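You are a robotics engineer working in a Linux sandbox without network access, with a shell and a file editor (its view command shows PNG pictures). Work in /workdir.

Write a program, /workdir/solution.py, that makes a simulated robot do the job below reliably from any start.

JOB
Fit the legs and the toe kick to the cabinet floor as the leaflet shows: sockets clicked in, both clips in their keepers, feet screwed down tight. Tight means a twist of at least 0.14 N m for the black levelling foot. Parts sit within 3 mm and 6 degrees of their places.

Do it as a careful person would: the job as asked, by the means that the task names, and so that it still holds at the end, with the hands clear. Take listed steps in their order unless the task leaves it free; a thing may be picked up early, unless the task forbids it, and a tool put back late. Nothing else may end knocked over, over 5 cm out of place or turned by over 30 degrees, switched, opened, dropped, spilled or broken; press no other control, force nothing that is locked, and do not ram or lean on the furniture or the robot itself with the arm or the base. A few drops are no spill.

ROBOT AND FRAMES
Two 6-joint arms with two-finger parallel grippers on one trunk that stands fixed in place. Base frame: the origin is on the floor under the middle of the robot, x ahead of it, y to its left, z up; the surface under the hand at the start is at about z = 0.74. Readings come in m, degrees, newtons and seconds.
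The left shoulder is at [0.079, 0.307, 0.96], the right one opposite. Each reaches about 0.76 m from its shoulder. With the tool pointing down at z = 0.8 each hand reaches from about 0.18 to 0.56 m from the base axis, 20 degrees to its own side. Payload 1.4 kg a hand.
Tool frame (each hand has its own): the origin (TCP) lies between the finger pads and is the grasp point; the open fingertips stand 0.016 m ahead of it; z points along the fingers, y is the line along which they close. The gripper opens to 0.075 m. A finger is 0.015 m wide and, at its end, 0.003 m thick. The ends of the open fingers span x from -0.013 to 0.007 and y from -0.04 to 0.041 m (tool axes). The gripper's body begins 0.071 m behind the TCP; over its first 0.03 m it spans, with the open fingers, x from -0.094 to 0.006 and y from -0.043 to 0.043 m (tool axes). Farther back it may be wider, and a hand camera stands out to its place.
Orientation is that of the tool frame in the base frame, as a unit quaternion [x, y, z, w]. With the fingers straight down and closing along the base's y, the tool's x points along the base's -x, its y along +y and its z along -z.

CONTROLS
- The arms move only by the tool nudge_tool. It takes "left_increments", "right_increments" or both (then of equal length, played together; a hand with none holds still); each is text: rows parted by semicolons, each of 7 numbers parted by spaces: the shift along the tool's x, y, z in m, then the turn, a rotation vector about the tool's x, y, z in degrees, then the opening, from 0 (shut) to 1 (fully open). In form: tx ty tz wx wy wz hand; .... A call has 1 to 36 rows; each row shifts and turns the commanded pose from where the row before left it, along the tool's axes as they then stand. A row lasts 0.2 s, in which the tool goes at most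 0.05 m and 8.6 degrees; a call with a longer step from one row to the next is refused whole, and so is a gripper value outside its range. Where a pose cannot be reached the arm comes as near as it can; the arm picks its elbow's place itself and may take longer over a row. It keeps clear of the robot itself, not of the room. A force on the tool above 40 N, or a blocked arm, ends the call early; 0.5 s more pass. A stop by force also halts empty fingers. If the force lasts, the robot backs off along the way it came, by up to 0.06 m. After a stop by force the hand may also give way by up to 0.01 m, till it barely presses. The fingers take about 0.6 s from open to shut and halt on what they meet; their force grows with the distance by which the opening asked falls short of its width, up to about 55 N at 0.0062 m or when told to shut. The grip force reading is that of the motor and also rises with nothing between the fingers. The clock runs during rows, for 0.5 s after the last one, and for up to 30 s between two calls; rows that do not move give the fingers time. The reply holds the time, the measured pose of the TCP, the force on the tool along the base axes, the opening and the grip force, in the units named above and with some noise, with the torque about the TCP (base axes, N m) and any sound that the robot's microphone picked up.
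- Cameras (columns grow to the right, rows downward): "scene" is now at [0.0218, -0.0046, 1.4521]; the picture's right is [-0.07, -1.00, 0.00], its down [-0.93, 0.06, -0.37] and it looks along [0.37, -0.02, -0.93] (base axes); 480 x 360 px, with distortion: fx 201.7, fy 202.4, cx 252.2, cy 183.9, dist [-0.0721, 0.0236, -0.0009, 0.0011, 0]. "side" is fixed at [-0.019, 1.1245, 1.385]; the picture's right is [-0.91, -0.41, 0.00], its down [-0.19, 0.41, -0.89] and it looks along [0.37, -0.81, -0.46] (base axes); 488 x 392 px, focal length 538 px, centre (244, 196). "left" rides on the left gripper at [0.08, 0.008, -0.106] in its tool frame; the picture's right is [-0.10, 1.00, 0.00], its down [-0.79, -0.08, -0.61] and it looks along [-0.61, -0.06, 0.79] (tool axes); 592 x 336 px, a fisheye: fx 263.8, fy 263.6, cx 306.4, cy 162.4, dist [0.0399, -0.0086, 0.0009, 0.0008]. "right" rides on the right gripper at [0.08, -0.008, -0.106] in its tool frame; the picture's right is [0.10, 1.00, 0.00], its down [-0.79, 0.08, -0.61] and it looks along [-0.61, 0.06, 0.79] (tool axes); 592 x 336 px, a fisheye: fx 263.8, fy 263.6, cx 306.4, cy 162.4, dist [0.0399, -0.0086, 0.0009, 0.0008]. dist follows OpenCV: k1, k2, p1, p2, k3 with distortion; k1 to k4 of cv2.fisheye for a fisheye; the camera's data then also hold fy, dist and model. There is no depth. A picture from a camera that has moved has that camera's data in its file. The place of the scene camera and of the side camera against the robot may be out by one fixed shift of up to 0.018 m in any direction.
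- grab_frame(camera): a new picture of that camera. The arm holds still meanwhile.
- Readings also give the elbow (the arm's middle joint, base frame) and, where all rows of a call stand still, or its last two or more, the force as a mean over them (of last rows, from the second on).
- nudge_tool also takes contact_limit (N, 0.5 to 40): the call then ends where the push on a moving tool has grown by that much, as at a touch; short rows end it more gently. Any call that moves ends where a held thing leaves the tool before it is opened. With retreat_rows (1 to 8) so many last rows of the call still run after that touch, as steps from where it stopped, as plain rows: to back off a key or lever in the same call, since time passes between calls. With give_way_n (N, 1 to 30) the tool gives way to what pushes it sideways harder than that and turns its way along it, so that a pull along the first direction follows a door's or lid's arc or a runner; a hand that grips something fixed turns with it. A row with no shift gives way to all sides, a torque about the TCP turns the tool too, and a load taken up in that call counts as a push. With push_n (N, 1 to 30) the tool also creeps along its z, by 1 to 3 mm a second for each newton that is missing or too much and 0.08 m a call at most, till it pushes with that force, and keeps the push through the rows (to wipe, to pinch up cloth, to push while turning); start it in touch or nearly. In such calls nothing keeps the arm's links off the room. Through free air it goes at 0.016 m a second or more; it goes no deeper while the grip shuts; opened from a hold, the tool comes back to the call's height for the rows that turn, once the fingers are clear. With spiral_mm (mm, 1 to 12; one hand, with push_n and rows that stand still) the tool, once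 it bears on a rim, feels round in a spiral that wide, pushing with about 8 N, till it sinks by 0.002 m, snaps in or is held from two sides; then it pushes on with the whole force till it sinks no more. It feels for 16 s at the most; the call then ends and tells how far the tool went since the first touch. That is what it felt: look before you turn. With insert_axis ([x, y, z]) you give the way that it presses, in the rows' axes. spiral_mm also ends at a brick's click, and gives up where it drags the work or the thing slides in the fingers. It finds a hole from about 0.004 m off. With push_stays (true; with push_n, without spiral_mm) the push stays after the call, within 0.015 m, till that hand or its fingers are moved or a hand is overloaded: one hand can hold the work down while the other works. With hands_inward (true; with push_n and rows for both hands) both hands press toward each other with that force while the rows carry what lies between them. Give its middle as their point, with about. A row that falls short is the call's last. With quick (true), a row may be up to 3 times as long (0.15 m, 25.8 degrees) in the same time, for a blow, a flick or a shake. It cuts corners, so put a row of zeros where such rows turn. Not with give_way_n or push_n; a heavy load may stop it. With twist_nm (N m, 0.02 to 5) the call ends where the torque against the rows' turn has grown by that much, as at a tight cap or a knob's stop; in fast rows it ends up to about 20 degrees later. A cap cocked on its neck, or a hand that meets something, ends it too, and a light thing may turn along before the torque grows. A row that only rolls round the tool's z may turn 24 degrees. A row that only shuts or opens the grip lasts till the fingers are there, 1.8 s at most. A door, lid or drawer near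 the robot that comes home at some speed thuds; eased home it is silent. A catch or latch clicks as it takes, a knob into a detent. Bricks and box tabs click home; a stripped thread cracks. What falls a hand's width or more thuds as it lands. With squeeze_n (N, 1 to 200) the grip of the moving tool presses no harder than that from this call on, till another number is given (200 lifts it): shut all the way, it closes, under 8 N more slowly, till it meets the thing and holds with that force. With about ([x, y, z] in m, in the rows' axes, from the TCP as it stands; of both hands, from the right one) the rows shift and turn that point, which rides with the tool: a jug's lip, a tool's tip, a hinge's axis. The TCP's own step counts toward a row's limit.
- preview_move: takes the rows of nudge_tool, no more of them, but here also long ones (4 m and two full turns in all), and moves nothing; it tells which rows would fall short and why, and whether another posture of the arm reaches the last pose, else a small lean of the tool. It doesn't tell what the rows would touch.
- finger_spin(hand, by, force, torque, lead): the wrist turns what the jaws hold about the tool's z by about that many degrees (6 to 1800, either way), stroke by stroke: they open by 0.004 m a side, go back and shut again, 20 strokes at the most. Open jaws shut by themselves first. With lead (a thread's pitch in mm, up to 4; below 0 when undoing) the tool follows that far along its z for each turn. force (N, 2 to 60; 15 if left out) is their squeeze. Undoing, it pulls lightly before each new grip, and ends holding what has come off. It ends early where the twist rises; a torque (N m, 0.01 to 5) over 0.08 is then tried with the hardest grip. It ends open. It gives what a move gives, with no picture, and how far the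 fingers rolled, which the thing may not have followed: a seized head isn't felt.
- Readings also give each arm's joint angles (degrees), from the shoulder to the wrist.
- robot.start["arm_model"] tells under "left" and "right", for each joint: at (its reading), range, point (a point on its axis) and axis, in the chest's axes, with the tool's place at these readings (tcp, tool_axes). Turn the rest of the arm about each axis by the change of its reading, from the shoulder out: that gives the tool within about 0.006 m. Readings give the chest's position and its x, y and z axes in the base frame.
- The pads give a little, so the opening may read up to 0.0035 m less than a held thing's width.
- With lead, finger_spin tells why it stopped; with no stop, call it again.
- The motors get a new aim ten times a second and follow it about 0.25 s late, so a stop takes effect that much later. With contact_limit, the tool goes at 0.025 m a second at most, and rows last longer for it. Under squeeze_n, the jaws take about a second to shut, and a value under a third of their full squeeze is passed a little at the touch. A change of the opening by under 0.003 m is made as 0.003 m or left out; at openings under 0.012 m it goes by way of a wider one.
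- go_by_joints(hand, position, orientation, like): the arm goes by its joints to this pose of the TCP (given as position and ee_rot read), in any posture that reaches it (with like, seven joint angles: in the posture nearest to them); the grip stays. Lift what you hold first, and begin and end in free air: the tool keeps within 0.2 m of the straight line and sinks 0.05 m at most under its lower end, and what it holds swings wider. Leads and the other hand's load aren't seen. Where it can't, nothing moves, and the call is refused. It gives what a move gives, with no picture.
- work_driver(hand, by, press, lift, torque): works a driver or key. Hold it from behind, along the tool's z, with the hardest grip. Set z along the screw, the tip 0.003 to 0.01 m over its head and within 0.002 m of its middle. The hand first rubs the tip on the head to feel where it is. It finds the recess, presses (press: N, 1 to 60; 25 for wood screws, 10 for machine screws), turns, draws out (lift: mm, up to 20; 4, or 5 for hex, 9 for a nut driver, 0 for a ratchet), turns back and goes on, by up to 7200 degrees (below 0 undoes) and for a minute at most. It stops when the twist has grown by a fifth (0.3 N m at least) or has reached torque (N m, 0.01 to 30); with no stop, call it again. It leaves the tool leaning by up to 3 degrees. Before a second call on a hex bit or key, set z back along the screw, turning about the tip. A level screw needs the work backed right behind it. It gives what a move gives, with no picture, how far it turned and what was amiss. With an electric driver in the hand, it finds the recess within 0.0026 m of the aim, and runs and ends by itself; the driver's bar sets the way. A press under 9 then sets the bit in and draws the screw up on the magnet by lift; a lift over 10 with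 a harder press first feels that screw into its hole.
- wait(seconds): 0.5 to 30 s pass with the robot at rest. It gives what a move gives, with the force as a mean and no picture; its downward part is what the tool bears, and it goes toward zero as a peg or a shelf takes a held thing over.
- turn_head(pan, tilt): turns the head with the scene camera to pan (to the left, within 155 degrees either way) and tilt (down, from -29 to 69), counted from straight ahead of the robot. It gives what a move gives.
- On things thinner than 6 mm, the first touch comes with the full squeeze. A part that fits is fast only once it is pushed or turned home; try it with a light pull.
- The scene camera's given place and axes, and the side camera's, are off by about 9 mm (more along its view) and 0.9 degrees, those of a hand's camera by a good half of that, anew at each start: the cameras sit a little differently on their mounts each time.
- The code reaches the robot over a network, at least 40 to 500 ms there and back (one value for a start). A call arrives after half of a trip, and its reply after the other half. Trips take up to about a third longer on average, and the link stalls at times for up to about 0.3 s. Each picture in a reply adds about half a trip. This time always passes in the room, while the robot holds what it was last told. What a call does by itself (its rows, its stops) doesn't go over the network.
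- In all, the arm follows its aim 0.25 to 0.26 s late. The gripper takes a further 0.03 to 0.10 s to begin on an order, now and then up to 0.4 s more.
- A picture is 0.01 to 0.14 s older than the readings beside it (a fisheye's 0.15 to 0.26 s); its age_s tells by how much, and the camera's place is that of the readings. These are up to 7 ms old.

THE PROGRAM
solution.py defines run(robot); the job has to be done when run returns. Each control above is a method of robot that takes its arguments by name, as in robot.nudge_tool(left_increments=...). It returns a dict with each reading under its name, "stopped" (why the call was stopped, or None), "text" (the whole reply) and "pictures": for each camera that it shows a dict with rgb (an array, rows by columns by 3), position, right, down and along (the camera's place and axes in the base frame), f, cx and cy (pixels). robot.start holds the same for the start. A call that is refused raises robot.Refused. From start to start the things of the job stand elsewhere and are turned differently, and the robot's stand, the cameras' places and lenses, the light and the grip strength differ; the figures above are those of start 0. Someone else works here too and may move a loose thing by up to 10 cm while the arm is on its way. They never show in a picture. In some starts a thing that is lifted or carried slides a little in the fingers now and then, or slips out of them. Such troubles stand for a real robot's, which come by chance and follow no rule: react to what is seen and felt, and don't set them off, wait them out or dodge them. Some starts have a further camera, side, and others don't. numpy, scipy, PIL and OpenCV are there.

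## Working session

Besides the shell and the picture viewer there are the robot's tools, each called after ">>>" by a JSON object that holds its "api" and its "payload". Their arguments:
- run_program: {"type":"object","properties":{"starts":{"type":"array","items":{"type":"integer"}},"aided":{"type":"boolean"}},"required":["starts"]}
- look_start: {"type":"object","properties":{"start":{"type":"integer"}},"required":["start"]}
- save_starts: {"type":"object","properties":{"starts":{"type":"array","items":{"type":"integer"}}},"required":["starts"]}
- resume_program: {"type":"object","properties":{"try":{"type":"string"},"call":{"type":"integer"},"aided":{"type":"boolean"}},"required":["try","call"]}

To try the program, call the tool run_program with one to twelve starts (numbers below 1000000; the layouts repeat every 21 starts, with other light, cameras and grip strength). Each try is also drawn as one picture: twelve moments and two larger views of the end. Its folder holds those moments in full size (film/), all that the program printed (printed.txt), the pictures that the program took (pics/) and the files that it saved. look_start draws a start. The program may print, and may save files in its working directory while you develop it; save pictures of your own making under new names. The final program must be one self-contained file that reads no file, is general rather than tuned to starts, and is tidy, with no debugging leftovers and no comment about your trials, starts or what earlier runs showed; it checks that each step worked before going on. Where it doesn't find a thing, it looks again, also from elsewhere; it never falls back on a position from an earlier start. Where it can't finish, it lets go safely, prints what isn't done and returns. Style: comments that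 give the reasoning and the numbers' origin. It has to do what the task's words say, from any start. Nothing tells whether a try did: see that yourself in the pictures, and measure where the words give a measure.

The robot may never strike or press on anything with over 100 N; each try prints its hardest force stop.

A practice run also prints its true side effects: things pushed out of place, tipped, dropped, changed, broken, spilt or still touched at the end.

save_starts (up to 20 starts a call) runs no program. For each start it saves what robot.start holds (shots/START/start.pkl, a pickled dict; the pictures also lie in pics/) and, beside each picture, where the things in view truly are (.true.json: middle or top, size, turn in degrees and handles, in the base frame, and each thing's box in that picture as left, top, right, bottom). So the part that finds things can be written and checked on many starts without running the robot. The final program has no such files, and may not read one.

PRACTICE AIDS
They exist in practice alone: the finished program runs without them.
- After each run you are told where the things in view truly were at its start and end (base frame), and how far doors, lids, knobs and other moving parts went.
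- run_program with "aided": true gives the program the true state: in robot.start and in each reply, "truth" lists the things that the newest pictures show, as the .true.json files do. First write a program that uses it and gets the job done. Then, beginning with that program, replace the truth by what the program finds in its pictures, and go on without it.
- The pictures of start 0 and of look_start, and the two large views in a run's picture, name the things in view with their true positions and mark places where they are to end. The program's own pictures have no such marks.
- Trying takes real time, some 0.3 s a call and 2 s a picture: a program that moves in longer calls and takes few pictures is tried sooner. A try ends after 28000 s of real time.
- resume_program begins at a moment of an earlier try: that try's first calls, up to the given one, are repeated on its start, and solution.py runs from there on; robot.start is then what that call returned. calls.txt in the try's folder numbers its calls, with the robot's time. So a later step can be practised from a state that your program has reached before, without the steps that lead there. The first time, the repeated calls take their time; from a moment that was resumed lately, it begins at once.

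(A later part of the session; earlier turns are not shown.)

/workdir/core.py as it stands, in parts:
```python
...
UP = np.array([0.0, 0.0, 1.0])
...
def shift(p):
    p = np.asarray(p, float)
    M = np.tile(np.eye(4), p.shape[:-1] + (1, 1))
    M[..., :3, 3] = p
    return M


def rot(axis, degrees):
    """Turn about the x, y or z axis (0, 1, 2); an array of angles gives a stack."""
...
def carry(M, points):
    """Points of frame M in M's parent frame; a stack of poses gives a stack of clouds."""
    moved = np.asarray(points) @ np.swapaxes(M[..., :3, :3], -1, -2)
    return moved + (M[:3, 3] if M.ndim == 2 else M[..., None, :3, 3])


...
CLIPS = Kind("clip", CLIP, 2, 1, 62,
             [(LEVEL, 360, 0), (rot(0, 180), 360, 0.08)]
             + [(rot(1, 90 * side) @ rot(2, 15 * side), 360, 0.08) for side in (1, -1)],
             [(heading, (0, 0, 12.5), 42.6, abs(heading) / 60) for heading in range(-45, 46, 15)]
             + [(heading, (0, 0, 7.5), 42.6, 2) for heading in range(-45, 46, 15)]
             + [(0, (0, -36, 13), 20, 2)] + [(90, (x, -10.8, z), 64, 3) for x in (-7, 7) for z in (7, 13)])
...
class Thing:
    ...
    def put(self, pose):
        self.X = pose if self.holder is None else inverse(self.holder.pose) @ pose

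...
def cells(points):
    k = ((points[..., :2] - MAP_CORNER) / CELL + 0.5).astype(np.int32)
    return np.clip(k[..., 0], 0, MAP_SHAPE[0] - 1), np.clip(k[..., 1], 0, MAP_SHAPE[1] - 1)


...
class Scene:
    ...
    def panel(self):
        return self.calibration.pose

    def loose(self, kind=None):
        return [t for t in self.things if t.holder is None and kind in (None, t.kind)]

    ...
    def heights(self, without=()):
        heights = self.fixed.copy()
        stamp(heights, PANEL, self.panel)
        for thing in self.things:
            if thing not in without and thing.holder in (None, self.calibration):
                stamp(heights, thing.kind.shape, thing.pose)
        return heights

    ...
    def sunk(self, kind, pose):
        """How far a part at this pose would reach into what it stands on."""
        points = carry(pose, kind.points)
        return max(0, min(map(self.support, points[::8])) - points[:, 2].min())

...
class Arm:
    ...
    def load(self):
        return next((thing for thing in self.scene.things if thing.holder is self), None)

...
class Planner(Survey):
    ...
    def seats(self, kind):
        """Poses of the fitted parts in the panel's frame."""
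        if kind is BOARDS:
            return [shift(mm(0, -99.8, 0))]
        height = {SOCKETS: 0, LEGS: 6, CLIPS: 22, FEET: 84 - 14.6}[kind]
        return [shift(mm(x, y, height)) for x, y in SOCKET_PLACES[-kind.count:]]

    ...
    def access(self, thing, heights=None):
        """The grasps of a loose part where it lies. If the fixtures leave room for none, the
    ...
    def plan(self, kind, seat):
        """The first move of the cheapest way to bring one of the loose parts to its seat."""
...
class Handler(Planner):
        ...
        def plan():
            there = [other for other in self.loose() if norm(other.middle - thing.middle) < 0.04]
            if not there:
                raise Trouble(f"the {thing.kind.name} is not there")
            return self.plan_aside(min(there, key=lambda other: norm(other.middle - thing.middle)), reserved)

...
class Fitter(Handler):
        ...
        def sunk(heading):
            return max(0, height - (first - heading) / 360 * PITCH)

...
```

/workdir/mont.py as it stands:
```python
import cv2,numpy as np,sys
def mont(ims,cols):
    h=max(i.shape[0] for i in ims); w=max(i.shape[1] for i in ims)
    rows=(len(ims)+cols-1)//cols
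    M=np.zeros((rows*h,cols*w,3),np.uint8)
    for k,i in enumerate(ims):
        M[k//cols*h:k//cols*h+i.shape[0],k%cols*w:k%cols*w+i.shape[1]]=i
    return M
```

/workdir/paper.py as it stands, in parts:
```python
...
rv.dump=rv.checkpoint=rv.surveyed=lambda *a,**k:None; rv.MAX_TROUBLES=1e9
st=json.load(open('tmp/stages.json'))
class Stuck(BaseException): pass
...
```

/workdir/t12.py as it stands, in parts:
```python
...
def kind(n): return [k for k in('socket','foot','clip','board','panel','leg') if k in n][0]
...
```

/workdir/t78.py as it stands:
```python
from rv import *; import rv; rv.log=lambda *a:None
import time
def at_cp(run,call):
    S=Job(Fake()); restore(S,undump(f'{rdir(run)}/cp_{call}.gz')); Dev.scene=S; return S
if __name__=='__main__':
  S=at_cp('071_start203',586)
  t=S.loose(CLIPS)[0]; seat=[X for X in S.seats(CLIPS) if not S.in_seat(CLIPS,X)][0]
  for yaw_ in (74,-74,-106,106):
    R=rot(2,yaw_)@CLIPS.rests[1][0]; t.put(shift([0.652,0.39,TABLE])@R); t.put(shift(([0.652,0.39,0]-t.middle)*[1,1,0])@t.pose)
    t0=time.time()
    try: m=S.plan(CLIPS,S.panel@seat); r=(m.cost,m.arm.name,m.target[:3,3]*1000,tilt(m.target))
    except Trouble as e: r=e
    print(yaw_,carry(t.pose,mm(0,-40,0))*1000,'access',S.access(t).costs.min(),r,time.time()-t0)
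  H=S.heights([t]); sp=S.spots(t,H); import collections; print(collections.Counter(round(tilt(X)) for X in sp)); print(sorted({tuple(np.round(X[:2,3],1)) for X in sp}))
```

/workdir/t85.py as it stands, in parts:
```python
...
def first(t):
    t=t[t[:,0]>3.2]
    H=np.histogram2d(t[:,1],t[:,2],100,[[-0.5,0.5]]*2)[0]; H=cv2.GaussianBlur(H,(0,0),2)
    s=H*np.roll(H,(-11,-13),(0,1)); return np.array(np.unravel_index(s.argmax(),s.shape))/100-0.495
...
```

View /workdir/runs/081_start250/film.png

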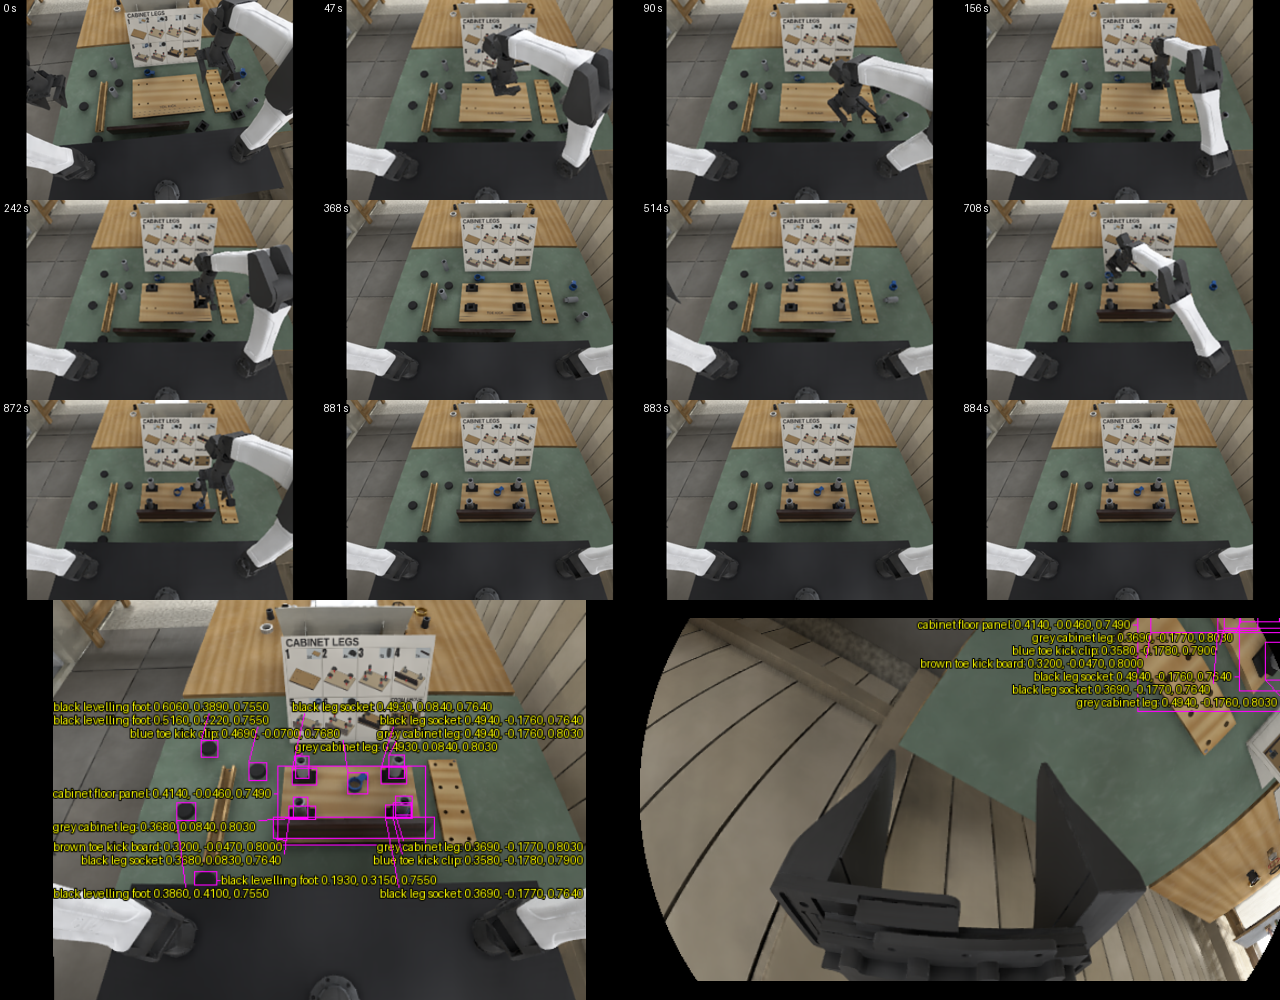

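```bash
cd /workdir && ls runs/081_start250/pics | grep png | tail -30 | tr '\n' ' '; cat pm.py; tail -25 runs/081_start250/calls.txt | cut -c1-150
```

```text
382_right.png 387_right.png 394_right.png 397_right.png 400_right.png 408_right.png 410_right.png 420_right.png 423_right.png 427_right.png 430_right.png 440_right.png 454_left.png 465_left.png 479_right.png 488_right.png 491_right.png 500_right.png 503_right.png 507_right.png 509_scene.png 510_scene.png 511_scene.png 512_scene.png 513_scene.png 514_scene.png 515_scene.png 516_scene.png 517_scene.png 518_scene.png # montage of a run's own pictures: pm.py run name...
import sys,cv2,glob,os,numpy as np
from mont import mont
d=glob.glob(f'/workdir/runs/{sys.argv[1]}*')[0]; ims=[]; s=float(os.environ.get('S',1))
for n in sys.argv[2:]:
    f=glob.glob(f'{d}/pics/{int(n):03d}_*.png')[0]; im=cv2.imread(f)
    if 'scene' not in f and 'side' not in f: im=np.ascontiguousarray(im[::-1,::-1])
    im=cv2.resize((255*(im/255.)**0.7).astype('uint8'),None,fx=s,fy=s,interpolation=cv2.INTER_CUBIC); cv2.putText(im,os.path.basename(f),(4,16),0,0.55,(0,255,255),2); ims.append(im)
cv2.imwrite('/workdir/tmp/a.png',mont(ims,int(os.environ.get('C',2))))
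442 851.5 s nudge_tool
443 852.9 s nudge_tool
444 855.1 s nudge_tool
445 856.6 s nudge_tool
446 858.2 s nudge_tool
447 860.7 s nudge_tool
448 861.8 s wait
449 861.9 s grab_frame
450 866.0 s nudge_tool
451 867.1 s wait
452 867.2 s grab_frame
453 872.1 s nudge_tool
454 873.2 s wait
455 873.3 s grab_frame
456 879.2 s nudge_tool
457 879.3 s grab_frame
458 879.9 s grab_frame
459 880.4 s grab_frame
460 881.0 s grab_frame
461 881.5 s grab_frame
462 882.1 s grab_frame
463 882.6 s grab_frame
464 883.2 s grab_frame
465 883.7 s grab_frame
466 884.3 s grab_frame
```

```bash
cd /workdir && C=3 S=0.75 python3 pm.py 081_start250 423 427 430 440 454 465 479 488 507
```

```text
(no output)
```

View /workdir/tmp/a.png

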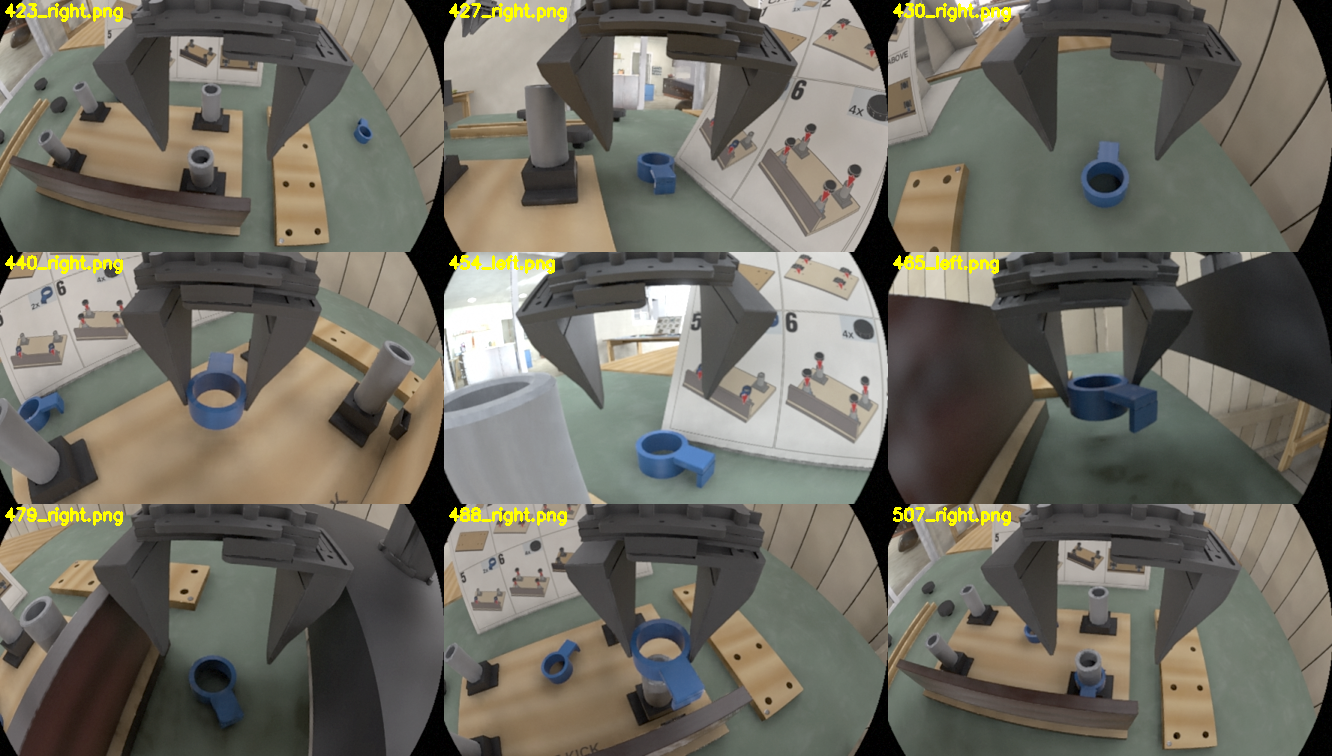

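```bash
cd /workdir && sed -n 184,571p src/p5_world.py
```

```text
class Scene:
    """What is known of the table, and the ways to learn it from pictures."""

    def __init__(self, robot):
        self.robot, self.calibration = robot, Calibration()
        self.arms, self.things, self.mats = {}, [], {}
        self.mat = self.fixed = None
        self.numbers = itertools.count()
        self.snapped, self.last_loss = False, np.array([0.2, 0, TABLE])

    @property
    def panel(self):
        return self.calibration.pose

    def loose(self, kind=None):
        return [t for t in self.things if t.holder is None and kind in (None, t.kind)]

    def missing(self):
        return [k for k in LEAFLET_ORDER if sum(t.kind is k for t in self.things) < k.count]

    def heights(self, without=()):
        heights = self.fixed.copy()
        stamp(heights, PANEL, self.panel)
        for thing in self.things:
            if thing not in without and thing.holder in (None, self.calibration):
                stamp(heights, thing.kind.shape, thing.pose)
        return heights

    def support(self, point):
        """Height of the level on which a thing at this point would rest."""
        x, y, _ = np.abs(carry(inverse(self.panel), point))
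        return self.panel[2, 3] if x < 0.19 and y < 0.12 else TABLE

    def sunk(self, kind, pose):
        """How far a part at this pose would reach into what it stands on."""
        points = carry(pose, kind.points)
        return max(0, min(map(self.support, points[::8])) - points[:, 2].min())

    def picture(self, name):
        arm = self.arms.get(name)
        if arm:
            # A picture is up to 0.26 s old, and a stretched arm is slow to come to rest.
            arm.call("wait", seconds=0.5 if arm.joints[2] > 45 else 2)
        view = View(self.robot.grab_frame(camera=name)["pictures"][name], self.mats[name])
        view.name, view.number, self.mats[name] = name, next(self.numbers), view.mat
        if arm:
            view.joints, view.tool, view.width = arm.joints, arm.read_pose, arm.width
            view.given = arm.read_pose @ arm.mount
            self.calibration.moved(name, arm.joints)
        view.pose = self.calibration.camera(view)
        return view

    def standing(self, without=()):
        """All that is known, with its pose."""
        posed = [(PLATFORM, LEVEL)] + [(t.kind.shape, t.pose) for t in self.things if t not in without]
        if self.calibration.panel is not None and PANEL not in without:
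            posed.append((PANEL, self.panel))
        return posed

    def bodies(self, view, without=()):
        """All that is known to stand in a picture, posed in its camera's frame."""
        posed = [(shape, inverse(view.pose) @ X) for shape, X in self.standing(without)]
        if view.name in SIDES:
            tool = self.calibration.tool_in(view)
            posed.append((HOUSING, tool))
            posed += [(FINGERS[s], tool @ shift([0, s * view.width / 2, 0])) for s in FINGERS]
        return [(shape, X) for shape, X in posed if carry(X, shape.middle)[2] > -shape.radius]

    # -- calibrating

    def see_fingers(self, view):
        """The fingers' place in the picture tells how the camera sits on its mount."""
        X, cov = self.calibration.expect(self.calibration.tool_in, view)
        fit = best_fit(view, finger_pair(view.width), X, cov + spread(0.3, 0.1), [(HOUSING, X)], 10)
        if fit.quality > 0.45:
            self.calibration.learn(self.calibration.tool_in, view, fit)

    def see_platform(self, view):
        """The robot's own platform tells how the head camera sits."""
        X, cov = self.calibration.expect(self.calibration.base_in, view)
        fit = max((Fit(view, PLATFORM, X, 1.5 * cov, seed=seed) for seed in range(8)), key=lambda f: f.score)
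        if fit.quality > 0.5:
            # The arms hide its ends, so the fit says little of its place along the front edge.
            fit.info = np.linalg.inv(np.linalg.inv(fit.info + np.eye(6)) + spread((0, 25, 0), 0))
            self.calibration.learn(self.calibration.base_in, view, fit)

    def fit_panel(self, view, slack):
        """Sockets that have clicked in count as part of the panel: they hide its holes, and they
        show well where its edges are hidden."""
        sockets = [t for t in self.things if t.kind is SOCKETS and t.done]
        X, cov = self.calibration.expect(self.calibration.panel_in, view)
        cov = 1.5 * cov + spread((slack[0], slack[0], 0.3), (0.05, 0.05, slack[1])) + spread_in(spread(2, 0.3), X)
        return best_fit(view, panel_with(sockets), X, cov, self.bodies(view, [PANEL, *sockets]), 5, enough=0.55)

    def see_panel(self, view):
        """Calibrate on the panel, allowing for a shove if it is not where it was.
        None if too little of it can show in this picture."""
        for slack in ((0.3, 0.05), (4, 1.5)):
            fit = self.fit_panel(view, slack)
            if fit.outline.weight.sum() < 40:
                return None
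            if fit.quality > 0.45 and fit.score > 0.4:
                if slack[0] > 1:
                    self.calibration.loosen_panel(*slack)
                self.calibration.learn(self.calibration.panel_in, view, fit)
                return True
        return False

    # -- the whole table, from the head

    def from_above(self, view, layer, z):
        """A layer of the picture as a map of the level z."""
        uv = view.show(np.dstack([MAP_XY, np.full(MAP_SHAPE, z)])).astype(np.float32)
        return cv2.remap(layer.astype(np.float32), uv, None, cv2.INTER_LINEAR)

    def map_mat(self, view):
        """The mat, and the leaflet: the large white area that reaches into it from behind."""
        green = np.uint8(self.from_above(view, view.classes[MAT], TABLE) > 0.5)
        green = cv2.morphologyEx(green, cv2.MORPH_OPEN, disc(6))
        mat = filled(green & largest(cv2.dilate(green, disc(30))))
        # It may go on for some 6 cm where the platform hides it.
        hidden = self.from_above(view, view.cover([(PLATFORM, inverse(view.pose))], 3), TABLE) > 0.5
        mat |= hidden & np.roll(mat, -30, 0)
        white = (self.from_above(view, view.classes[WHITE], TABLE) > 0.5) & mat & (MAP_XY[..., 0] > 0.4)
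        self.leaflet = np.uint8(filled(largest(cv2.morphologyEx(np.uint8(white), cv2.MORPH_CLOSE, disc(3)))))
        self.mat = cv2.erode(np.uint8(mat), disc(5)) > cv2.dilate(self.leaflet, disc(3))

    def find_panel(self, view):
        """The best match of a wooden rectangle, then the way round that suits its holes."""
        wood = self.from_above(view, view.classes[WOOD], TABLE + PANEL_THICKNESS) * self.mat
        wood, matches = wood[::2, ::2].astype(np.float32), []
        for heading in range(0, 180, 3):
            x, y, _ = np.abs(carry(rot(2, -heading), grid((-240, 240), (-240, 240), (0, 0), 4))).T
            outside = np.maximum(x - 0.19, y - 0.12).reshape(121, 121)
            match = cv2.filter2D(wood, -1, np.float32(np.where(outside < 0, 1, -1.0 * (outside < 0.016))))
            matches.append((match.max(), heading, np.unravel_index(match.argmax(), match.shape)))
        _, heading, cell = max(matches)
        X = shift([*MAP_XY[::2, ::2][cell], TABLE + PANEL_THICKNESS]) @ rot(2, heading)
        holes = mm(*((x + peg, y, 0) for x, y in SOCKET_PLACES for peg in (-24, 24)))
        cov, others = spread((4, 4, 8), (0.7, 0.7, 1.5)), self.bodies(view, [PANEL, *self.things])
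        fit = best_fit(view, PANEL, inverse(view.pose) @ X, cov, others)
        if self.calibration.panel is None:
            half = min(rot(2, [0, 180]),
                       key=lambda R: lookup(view.tone, view.pixels(carry(fit.X @ R, holes)))[:, 0].sum())
        else:
            half = min(rot(2, [0, 180]), key=lambda R: gap(X @ R, self.panel)[1])
        fit = best_fit(view, PANEL, fit.X @ half, cov, others)
        if fit.quality < 0.35:
            raise Trouble("the panel is not to be seen")
        self.calibration.set_panel(X @ half)
        self.calibration.learn(self.calibration.panel_in, view, fit)

    def map_fixtures(self, view):
        """Heights of what never moves: the table, the wooden holders, the leaflet and the robot."""
        self.fixed = np.full(MAP_SHAPE, TABLE, np.float32)
        wood = view.classes[WOOD] * ~view.cover(self.bodies(view, self.loose(SOCKETS) + self.loose(FEET)), 3)
        wood = ((self.from_above(view, wood, TABLE + 0.012) > 0.5) & self.mat).astype(np.uint8)
        wood = cv2.morphologyEx(cv2.morphologyEx(wood, cv2.MORPH_OPEN, disc(3)), cv2.MORPH_CLOSE, disc(13))
        # The sockets' rack is broad and 14 mm high, the feet's channel narrow and 19 mm.
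        rack = cv2.dilate(cv2.morphologyEx(wood, cv2.MORPH_OPEN, disc(14)), disc(8))
        self.fixed += wood * np.where(rack, 0.014, 0.019)
        # The leaflet leans back by about 35 degrees and is 0.25 m high. Only at its foot does
        # the map show it as wide as it is.
        columns = np.flatnonzero(self.leaflet.any(0))
        if len(columns) > 50:
            x, y = MAP_XY[self.leaflet.argmax(0)[columns], columns][len(columns) // 4:-len(columns) // 4].T
            slope, offset = np.polyfit(y, x, 1)
            behind, along = MAP_XY @ [1, -slope] - offset + 0.004, MAP_XY @ [slope, 1]
            foot = along[(self.leaflet > 0) & (behind < 0.04)]
            within = (behind > 0) & (along > foot.min() - 0.004) & (along < foot.max() + 0.004)
            self.fixed += within * np.minimum(0.02 + 1.7 * behind, 0.3)
        stamp(self.fixed, PLATFORM, LEVEL)
        stamp(self.fixed, ARM_BASES, LEVEL)

    # -- single things

    def see(self, view, thing, *slacks, least=0.42, changes=()):
        """Measure a thing near its known pose. True if the picture bears it out. A wider slack
        is tried unless a narrower one has fitted plainly, and has to fit distinctly better."""
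        guess, best = inverse(view.pose) @ thing.pose, None
        held = thing.holder in self.arms.values()
        # The glossy board, and a part in the hand's shade, take on the colours around them.
        colour = 0.3 if thing.kind is BOARDS or held else 0.6
        for slack in slacks:
            fit = best_fit(view, thing.kind.shape, guess, thing.cov + slack, self.bodies(view, [thing]), 3)
            if fit.score > least and fit.support > 15 and fit.colours()[0] > colour:
                best, least = fit, fit.score + (0.13 if held else 0.05)
                if fit.score > 0.68:
                    break
        if best is None:
            return False
        # Most close views show neither end of the board, and a fitted leg cannot turn.
        if thing.kind is not BOARDS and thing.holder is not self.calibration:
            changes = thing.kind.subtle
        best = best.scanned(changes)
        X = best.X.copy()
        if thing.kind in (SOCKETS, LEGS, CLIPS):
            # From near by, their bevelled edges make these seem 1.3 mm farther off than they are.
            X[:3, 3] -= 0.0013 * unit(carry(X, thing.kind.shape.middle))
        thing.put(view.pose @ X)
        thing.cov, thing.seen_from, thing.seen_in = best.narrowed(), norm(X[:3, 3]), view.number
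        return True

    def see_standing(self, view, thing, changes=()):
        """Measure a thing that is known to stand upright on the table or the panel. A view that
        shows little must not undo a better one, so it is first taken not to have moved."""
        X = thing.pose
        thing.put(shift([*X[:2, 3], self.support(X[:3, 3])]) @ rot(2, thing.heading))
        thing.cov[2:5] = thing.cov[:, 2:5] = 0
        return self.see(view, thing, spread((0.1, 1, 0.5), (0.15, 0.15, 0.3)), spread((6, 6, 0.5), (0.15, 0.15, 3)),
                        least=0.48, changes=changes)

    def unhidden(self, eye, thing, bodies):
        """Which of a thing's points these bodies leave in sight of an eye."""
        points = carry(inverse(eye) @ thing.pose, thing.kind.points)
        return cast([(shape, inverse(eye) @ X) for shape, X in bodies], unit(points))[0] > norm(points) - 0.003

    def in_view(self, view, thing):
        """The share of a thing that nothing known hides and that lies inside the picture."""
        points = carry(inverse(view.pose) @ thing.pose, thing.kind.points)
        bodies = [(shape, view.pose @ X) for shape, X in self.bodies(view, [thing])]
        return (self.unhidden(view.pose, thing, bodies) & view.inside(view.pixels(points)) & (points[:, 2] > 0)).mean()

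    def has_left(self, view, thing):
        """Whether a thing's place is in plain view and lacks its colour."""
        mask = view.silhouette(thing.kind.shape, inverse(view.pose) @ thing.pose) > 0
        return self.in_view(view, thing) > 0.6 and view.likeness(thing.kind.shape)[mask].mean() < 0.45

    def resting_slack(self, thing, millimetres, degrees):
        """Doubt about a resting thing: mostly in its place and heading."""
        return spread_in(spread((millimetres, millimetres, 1.5), (1, 1, degrees)),
                         inverse(upright(thing.pose)))

    def review(self, view, wanted=None, near=0.42):
        """Measure again the loose things in plain view, and a wanted one even if it is partly
        hidden; forget those that are not there, and find those that are missing."""
        doubted = []
        for thing in sorted(self.loose(), key=lambda t: norm(t.middle - view.pose[:3, 3])):
            distance = norm(thing.middle - view.pose[:3, 3])
            shown = self.in_view(view, thing) if distance < near else 0
            if thing.kind is BOARDS:
                if shown > 0.2:
                    thing.doubts = 0 if self.see_standing(view, thing) else thing.doubts + (thing is wanted)
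                if thing.doubts > 1:
                    self.things.remove(thing)
            # Kind and rest are decided anew whenever the camera has come much nearer.
            elif shown > (0.4 if thing is wanted else 0.8) and (
                    distance < 0.7 * thing.seen_from
                    or not self.see(view, thing, self.resting_slack(thing, 2.5, 3), least=0.5)
                    or self.sunk(thing.kind, thing.pose) > 0.007):
                self.things.remove(thing)
                doubted.append(thing)
        self.find(view, SMALL_KINDS, near)
        # Against the leaflet or the panel a part is hard to find afresh. It is kept if it still
        # fits, and for two more looks if at least its colour is still there.
        for thing in doubted:
            if all(norm(other.middle - thing.middle) > 0.035 for other in self.loose()):
                fits = self.see(view, thing, self.resting_slack(thing, 5, 8), least=0.55)
                thing.doubts = 0 if fits else thing.doubts + 1
                if fits or (thing.doubts < 3 and not self.has_left(view, thing)):
                    self.things.append(thing)
        for thing in self.loose():
            if thing.seen_in == view.number:
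                self.ground(view, thing)

    def ground(self, view, thing):
        """Correct a thing's measured pose by how it has to rest."""
        # A leg, foot or clip that seems nearly upright is so exactly, as nothing could prop it.
        if thing.kind in (LEGS, FEET, CLIPS) and tilt(thing.pose) < 9:
            middle = thing.kind.shape.middle
            thing.put(shift(thing.middle) @ rot(2, thing.heading) @ shift(-middle))
        # If it seems sunk, either the distance or the camera's height is off: half each.
        sight = view.pose[:3, 3] - thing.middle
        thing.put(shift(self.sunk(thing.kind, thing.pose) * (sight / sight[2] + UP) / 2) @ thing.pose)

    def find(self, view, kinds, near):
        """Explain the blobs of these kinds' colours that no known thing accounts for."""
        uv = np.dstack(np.meshgrid(*(np.arange(1.5, n, 4) for n in view.size)))
        free = ~view.cover(self.bodies(view, [] if kinds == (BOARDS,) else [PANEL]), 2)

        def over_mat(height):
            ground = view.on_level(uv, TABLE + height)
            within = self.mat[cells(ground)] & view.inside(uv, 0) & (norm(ground - view.pose[:3, 3]) < near + 0.15)
            return np.kron(within, np.ones((4, 4), bool)) & free

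        # A part stands on the mat, but its top may show against the leaflet.
        tried = ~over_mat(0.015)
        allowed = ~tried | over_mat(0.05)
        likeness = np.max([view.likeness(k.shape) for k in kinds], 0)
        for _ in range(24):
            mask = cv2.morphologyEx(np.uint8((likeness > 0.5) & allowed & ~tried), cv2.MORPH_OPEN,
                                    disc(3 if view.fisheye else 1))
            blob = largest(mask)
            if not blob.any():
                return
            centre = np.argwhere(blob).mean(0)[::-1]
            reach = norm(view.on_level(centre, TABLE + 0.02) - view.pose[:3, 3])
            # The smallest part, a clip on its side, shows some 900 square mm.
            small = blob.sum() * (reach / view.focal[0]) ** 2 < 4e-4
            thing = None if small or reach > near else self.explain(view, blob, allowed, kinds)
            if thing is None:
                tried |= blob
                continue
            thing.seen_in = view.number
            self.add(thing)
            allowed &= ~view.cover([(thing.kind.shape, inverse(view.pose) @ thing.pose)], 2)
            self.ground(view, thing)
            if kinds == (BOARDS,):
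                return

    def add(self, thing):
        """Two things cannot share a place; one that only the head has seen may be some way off."""
        for old in self.loose():
            if norm(old.middle - thing.middle) < (0.06 if old.seen_from > 0.6 > thing.seen_from
                                                  and old.kind is thing.kind else 0.025):
                self.things.remove(old)
        self.things.append(thing)

    def guesses(self, view, blob, allowed, kinds, propped=False):
        """The kinds and resting poses whose silhouettes best cover a blob, or a part of it."""
        x, y, w, h = cv2.boundingRect(np.uint8(blob))
        centre, to_camera = np.argwhere(blob).mean(0)[::-1], inverse(view.pose)
        support, guesses = self.support(view.on_level(centre, TABLE + 0.03)), []
        # What seems to be on the panel may hang down over its edge.
        for kind, floor in itertools.product(kinds, {support, TABLE} if propped else [support]):
            shape, likeness = kind.shape, view.likeness(kind.shape)
            if (likeness[blob] > 0.7).mean() < 0.15:
                continue
            pixels = view.focal[0] / norm(view.on_level(centre, floor + 0.04) - view.pose[:3, 3])
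            half = int(1.25 * shape.radius * pixels) + 2
            votes = np.pad((2 * likeness - 1) * allowed, half).astype(np.float32)
            window, matches = votes[y:y + h + 2 * half, x:x + w + 2 * half], []
            for R, unusual in kind.poses(3 if kind is BOARDS else 24 if propped else 15, propped):
                middle = carry(R, shape.middle)

                def pose_at(uv):
                    return shift(view.on_level(uv, floor + middle[2]) - middle) @ R

                template = view.silhouette(shape, to_camera @ pose_at(centre), centre - half, (2 * half + 1,) * 2)
                match = cv2.matchTemplate(window, np.float32(template), cv2.TM_CCORR)
                _, most, _, at = cv2.minMaxLoc(match)
                matches.append((most / blob.sum() - unusual, unusual, pose_at(np.add(at, (x, y)) * 1.0)))
            # Two for each way to rest, lest one with many headings crowd out the others.
            chosen = []
            for value, unusual, X in sorted(matches, key=lambda m: -m[0]):
                if len(chosen) < 6 + 2 * propped and sum(abs(tilt(X) - tilt(Y)) < 1 for Y in chosen) < 2 + propped \
                        and all(min(gap(X @ S, Y)[1] for S in kind.alike) > 22 for Y in chosen):
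                    chosen.append(X)
                    guesses.append((value, unusual, kind, X))
        return [guess[1:] for guess in sorted(guesses, key=lambda guess: -guess[0])[:18 if propped else 9]]

    def explain(self, view, blob, allowed, kinds):
        """The part that best explains a blob, if any does."""
        others = self.bodies(view)

        def fitted(kind, X, millimetres, degrees, farther=0.0):
            slack = spread_in(spread(millimetres, degrees), inverse(shift(kind.shape.middle) @ upright(X)))
            sight = farther * unit(kind.shape.middle - carry(inverse(X), view.pose[:3, 3]))
            slack[:3, :3] += np.outer(sight, sight)
            return Fit(view, kind.shape, inverse(view.pose) @ X, slack, others, 3)

        def rated(kind, fit, unusual, least):
            (share, shown, shading), mask = fit.colours(), view.silhouette(kind.shape, fit.X)
            # The board's glossy face may mirror the mat, but then its long edges are plain.
            sound = fit.score > 0.55 and share > 0.5 and shown > 0.4 if kind is BOARDS else \
                fit.score > least and share > 0.7 and shown > 0.55 and allowed[mask > 0].mean() > 0.4
            if not sound or fit.support <= 10 + 15 * view.fisheye:
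                return []
            covered = ((2 * view.likeness(kind.shape) - 1) * mask * allowed).sum() / blob.sum()
            # A hand camera tells a distance within a twentieth, so the part may seem sunk by that much.
            sunk = view.fisheye * self.sunk(kind, view.pose @ fit.X) / (0.05 * norm(fit.X[:3, 3]))
            return [(0.7 * covered + fit.score + 0.5 * share + 0.3 * shading - unusual - sunk ** 2, kind, fit)]

        found = []
        for unusual, kind, X in self.guesses(view, blob, allowed, kinds):
            found += rated(kind, fitted(kind, X, (3, 3, 4), (2, 2, 2 if kind is BOARDS else 7)), unusual, 0.42)
        # A part that has fallen may be propped up on some edge.
        wanted = [kind for kind in self.missing() if kind in kinds and kind is not BOARDS]
        if view.fisheye and all(fit.score < 0.6 for _, _, fit in found):
            for unusual, kind, X in self.guesses(view, blob, allowed, wanted, propped=True):
                rough = fitted(kind, X, 3, 9, 0.012)
                if rough.score > 0.3:
                    found += rated(kind, fitted(kind, view.pose @ rough.X, 2, 4, 0.006), unusual, 0.58)
        if not found:
            return None
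        _, kind, fit = max(found, key=lambda entry: entry[0])
        fit = fit.scanned(kind.subtle)
        return Thing(kind, view.pose @ fit.X, fit.narrowed(), norm(fit.X[:3, 3]))
```

```bash
cd /workdir && cat src/p7_survey.py
```

```text
# ------------------------------------------------------------------------------------ survey

class Survey(Scene):
    """The scene together with the arms that go and look at it."""

    def __init__(self, robot):
        super().__init__(robot)
        self.arms = {name: Arm(name, self) for name in SIDES}

    def views(self, point, distance, thing=None, count=3, facing=0 * UP):
        """Hand pictures of a place, each from another side, the best first: from where the
        others hide little of a given thing, and along or against a given direction."""
        obstacles, choices, eyes = Obstacles(self.heights()), [], []
        for arm in self.arms.values():
            poses, costs, _ = arm.view_points(point, distance, obstacles)
            for k in np.argsort(costs)[:40 * (arm.load is None)]:
                eye = carry(poses[k], CAMERA_PLACE)
                hidden = 0 if thing is None else 1 - self.unhidden(shift(eye), thing, self.standing([thing])).mean()
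                askew = norm(np.cross(unit((eye - point) * [1, 1, 0]), facing))
                choices.append((costs[k] + 6 * hidden + 2 * askew + 0.6 * arm.parked, eye, arm, poses[k]))
        for _, eye, arm, pose in sorted(choices, key=lambda choice: choice[0]):
            if count and all(norm(eye - used) > 0.08 for used in eyes):
                eyes.append(eye)
                try:
                    arm.travel(pose, FULL_OPENING)
                except Trouble:
                    if len(eyes) > 3:
                        raise
                    continue
                count -= 1
                view = self.picture(arm.name)
                self.see_panel(view)
                yield view

    def overview(self):
        for arm in self.arms.values():
            arm.park()
        return self.picture("scene")

    def begin(self, pan):
        self.calibration, self.things = Calibration(), []
        self.mats = {name: View(self.robot.start["pictures"][name]).mat for name in ("scene", *SIDES)}
        # The hands start well above the table and go outward and back from there.
        for arm in self.arms.values():
            ends = joints_for(arm.side, np.array([arm.aim, arm.home]))
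            arm.follow(thinned(tool_at(arm.side, np.linspace(*ends, 30))))
        self.robot.turn_head(pan=pan, tilt=62)
        view = self.picture("scene")
        self.see_platform(view)
        self.map_mat(view)
        self.find_panel(view)
        self.map_fixtures(view)
        for arm in self.arms.values():
            self.calibrate(arm)
        # Now that the hands have placed the panel, the head's picture can be placed by it.
        view.pose = self.calibration.camera(view)
        self.map_mat(view)
        self.find(view, (BOARDS,), 2)
        self.find(view, SMALL_KINDS, 2)
        self.map_fixtures(view)

    def calibrate(self, arm):
        """Views of the panel with the wrist turned three ways sort out the joints' errors."""
        for roll in (0, 70, -70):
            poses, costs, rolls = arm.view_points(self.panel[:3, 3] + mm(-30, 60 * arm.side, 0), 0.19,
                                                  Obstacles(self.heights()))
            arm.travel(poses[np.argmin(costs + np.abs(rolls - roll) / 15)])
            view = self.picture(arm.name)
            self.see_fingers(view)
            self.see_panel(view)

    def inspect(self):
        """Take a closer look at what only the head has seen, from the right to the left."""
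        for _ in range(14):
            rough = [t for t in self.loose() if t.seen_from > 0.6 and t.kind is not BOARDS]
            if not rough:
                return
            thing = min(rough, key=lambda t: t.middle[1])
            near = [t.middle for t in rough if norm(t.middle - thing.middle) < 0.16]
            for view in self.views(np.mean(near, 0), 0.16, count=1):
                self.review(view)
            thing.seen_from = min(thing.seen_from, 0.59)

    def look_round(self):
        """See from the head what has changed on the table."""
        view = self.overview()
        if not self.see_panel(view):
            self.find_panel(view)
            self.inspect_panel()
        self.things = [t for t in self.things if t.holder is not None or not self.has_left(view, t)]
        if BOARDS in self.missing():
            self.find(view, (BOARDS,), 2)
        self.find(view, SMALL_KINDS, 2)
        self.inspect()

    def inspect_panel(self):
        for _ in self.views(self.panel[:3, 3], 0.19, count=2):
            pass

    def search(self, wanting):
        """Go over the table with the hand cameras for as long as some kinds are wanting."""
        places = [p for p in grid((220, 660), (-480, 480), (750, 750), 240) if self.mat[cells(p)]]
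        for point in [self.last_loss] + sorted(places, key=lambda p: norm(p - self.last_loss)):
            for view in self.views(point, 0.14, count=1) if wanting() else ():
                self.review(view)
                if BOARDS in wanting():
                    self.find(view, (BOARDS,), 0.6)
```

```bash
cd /workdir && cat > t92.py <<'E'
from t78 import *
import json
st=json.load(open('tmp/stages.json')); run,first=st['19']; S=at_cp(run,first['clip'])
print(fmt(S.panel),[(t.kind.name,np.round(t.middle*1000).tolist()) for t in S.loose()])
t=S.loose(CLIPS)[0]; S.things=[x for x in S.things if x is t or x.kind is not CLIPS]
seat=max(S.seats(CLIPS),key=lambda X:(S.panel@X)[1,3])
for dz in (0,-1,-2,-3,-4):
  for tl in (0,3):
    X=rot(2,44)@rot(0,tl); t.put(shift([0.469,-0.07,0]-carry(X,CLIPS.shape.middle)*[1,1,0]+(S.panel[2,3]+dz/1000)*UP)@X)
    try: m=S.plan(CLIPS,S.panel@seat); r=(round(m.cost,1),m.arm.name,np.round(m.target[:3,3]*1000),m.final)
    except Trouble as e: r=e
    print(dz,tl,'sunk',round(S.sunk(CLIPS,t.pose)*1000,1),S.access(t).costs.min(),r)
print(S.heights([t])[cells(t.middle)],S.panel[2,3])
E
python3 t92.py
```

```text
[413.1 -49.6 758. ] [ -0.   0. -90.] [('clip', [576.0, 40.0, 751.0]), ('foot', [601.0, 384.0, 756.0]), ('foot', [193.0, 311.0, 764.0]), ('foot', [388.0, 403.0, 756.0]), ('clip', [516.0, -531.0, 752.0]), ('foot', [514.0, 218.0, 756.0])]
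0 0 sunk 0 0.3863148326607511 (np.float64(3.7), 'right', array([368.,  80., 780.]), True)
0 3 sunk 2.2 0.4126534475265076 (np.float64(3.8), 'right', array([368.,  80., 780.]), True)
-1 0 sunk 1.0 0.3855084402721897 (np.float64(3.7), 'right', array([368.,  80., 780.]), True)
-1 3 sunk 3.2 0.4117638348301436 (np.float64(3.8), 'right', array([368.,  80., 780.]), True)
-2 0 sunk 2.0 0.38471407343386366 (np.float64(3.7), 'right', array([368.,  80., 780.]), True)
-2 3 sunk 4.2 0.5002783380026374 (np.float64(5.9), 'right', array([368.,  80., 780.]), True)
-3 0 sunk 3.0 0.48574514870126273 (np.float64(6.2), 'right', array([368.,  80., 780.]), True)
-3 3 sunk 5.2 0.530554067052245 (np.float64(7.2), 'right', array([380., -20., 758.]), False)
-4 0 sunk 4.0 0.7306450266463423 (np.float64(7.7), 'right', array([380., -20., 758.]), False)
-4 3 sunk 6.2 0.9403717619860842 (np.float64(8.5), 'right', array([380., -20., 758.]), False)
0.7580697 0.7579570415146692
```

```bash
cd /workdir && awk '$1>=376 && $1<=412' runs/081_start250/calls.txt | tr '\n' ';' | sed 's/nudge_tool/n/g'; echo; sed -i 's/for dz in (0,-1,-2,-3,-4)/for dz in (-5,-7,-9,-12)/' t92.py; python3 t92.py | tail -9; python3 - <<'E'
import json
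for n in ('440_right','430_right'):
    print(json.load(open(f'/workdir/runs/081_start250/pics/{n}.json')))
E
```

```text
376 699.8 s grab_frame;377 706.7 s n;378 707.8 s wait;379 707.9 s grab_frame;380 719.1 s n;381 720.2 s wait;382 720.3 s grab_frame;383 725.2 s n;384 726.8 s n;385 728.4 s n;386 730.1 s n;387 731.7 s n;388 733.4 s n;389 734.6 s n;390 741.0 s n;391 742.1 s wait;392 742.2 s grab_frame;393 745.2 s n;394 746.4 s n;395 747.6 s n;396 748.9 s n;397 750.1 s n;398 751.3 s n;399 752.5 s n;400 754.0 s n;401 755.6 s n;402 763.3 s n;403 770.8 s n;404 771.9 s wait;405 772.0 s grab_frame;406 779.1 s n;407 780.7 s n;408 782.3 s n;409 784.0 s n;410 785.6 s n;411 787.3 s n;412 788.5 s n;
-5 0 sunk 5.0 inf no clip can be taken
-5 3 sunk 7.2 inf no clip can be taken
-7 0 sunk 7.0 inf no clip can be taken
-7 3 sunk 9.2 inf no clip can be taken
-9 0 sunk 9.0 inf no clip can be taken
-9 3 sunk 11.2 inf no clip can be taken
-12 0 sunk 12.0 inf no clip can be taken
-12 3 sunk 14.2 inf no clip can be taken
0.7580697 0.7579570415146692
{'position': [0.3729, 0.0104, 0.9003], 'right': [0.601, 0.7978, 0.0482], 'down': [0.5076, -0.4275, 0.7481], 'along': [0.6175, -0.4251, -0.6618], 'f': 263.8, 'cx': 306.4, 'cy': 162.4, 'fy': 263.6, 'dist': [0.0399, -0.0086, 0.0009, 0.0008], 'model': 'fisheye', 'age_s': 0.198}
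{'position': [0.4094, -0.5005, 0.9045], 'right': [0.2314, 0.9703, -0.0709], 'down': [0.6429, -0.0977, 0.7598], 'along': [0.7302, -0.2214, -0.6463], 'f': 263.8, 'cx': 306.4, 'cy': 162.4, 'fy': 263.6, 'dist': [0.0399, -0.0086, 0.0009, 0.0008], 'model': 'fisheye', 'age_s': 0.181}
```

```bash
cd /workdir && ls runs/081_start253/pics | grep png | sort -n | sed 's/.png//' | awk -F_ '$1>560' | tr '\n' ' '; echo; grep -n grab_frame runs/081_start253/calls.txt | awk '{print $1,$2}' | sed 's/^[0-9]*://' | awk '$1>480' | tr '\n' ';'
```

```text
563_left 566_left 570_left 581_left 594_right 604_right 609_right 619_right 624_right 662_right 691_right 732_right 775_right 817_right 845_right 850_left 859_left 862_left 874_left 879_left 890_left 902_left 912_left 922_left 934_left 947_left 980_left 993_scene 996_left 999_left 1001_left 1004_left 1007_left 1010_left 1012_scene 1015_left 1025_left 1030_left 1042_left 1044_left 1047_left 1050_left 1053_left 1055_scene 1058_left 1061_left 1064_left 1072_left 1076_left 1088_left 1090_left 1093_left 1096_left 1099_left 1101_scene 1104_left 1114_left 1118_left 1121_left 1125_left 1129_left 1144_scene 1147_left 1150_left 1153_left 1161_left 1176_left 1179_left 1182_left 1193_left 1204_left 1206_scene 1209_left 1213_right 1222_right 1226_right 1229_right 1248_scene 1251_right 1256_left 1259_left 1262_left 1272_left 1276_left 1279_left 1291_scene 1294_left 1297_left 1307_left 1318_left 1326_left 1328_left 1331_left 1350_scene 1353_left 1356_left 1359_left 1362_left 1365_left 1368_left 1371_left 1380_left 1391_left 1401_left 1424_left 
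483 1061.6;486 1065.7;495 1090.4;498 1096.1;502 1109.1;506 1121.2;509 1128.0;512 1134.5;515 1143.3;526 1165.2;539 1198.3;548 1216.0;553 1223.8;563 1248.2;568 1255.6;605 1324.5;633 1382.0;673 1457.1;715 1534.9;756 1609.0;783 1651.0;788 1665.4;797 1682.5;800 1686.3;812 1714.6;817 1721.8;827 1751.1;839 1783.0;849 1811.3;858 1839.0;870 1872.7;883 1905.4;915 1960.4;928 1994.0;931 2001.0;934 2009.3;936 2011.5;939 2019.5;942 2026.2;945 2031.9;947 2038.1;950 2043.8;960 2062.3;965 2069.8;977 2098.1;979 2100.3;982 2108.3;985 2115.7;988 2122.0;990 2128.3;993 2136.4;996 2140.3;999 2146.3;1007 2161.8;1011 2167.4;1023 2197.2;1025 2199.4;1028 2209.1;1031 2216.6;1034 2222.8;1036 2228.9;1039 2240.9;1049 2268.0;1053 2272.9;1056 2277.0;1060 2282.2;1064 2295.5;1079 2321.7;1082 2327.7;1085 2336.0;1088 2355.7;1096 2376.3;1111 2400.2;1114 2411.7;1117 2421.8;1127 2445.2;1138 2472.1;1140 2479.9;1143 2488.4;1147 2508.2;1156 2533.7;1160 2539.9;1163 2544.5;1182 2575.5;1185 2581.8;1190 2602.8;1193 2614.2;1196 2627.6;1206 2656.5;1210 2663.4;1213 2668.0;1225 2692.1;1228 2697.7;1231 2710.2;1241 2738.0;1252 2769.2;1260 2794.8;1262 2797.4;1265 2802.4;1284 2832.9;1287 2839.6;1290 2847.2;1293 2861.4;1296 2871.5;1299 2881.5;1302 2890.9;1305 2900.2;1314 2921.1;1325 2950.5;1335 2979.8;1357 3017.2;
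```

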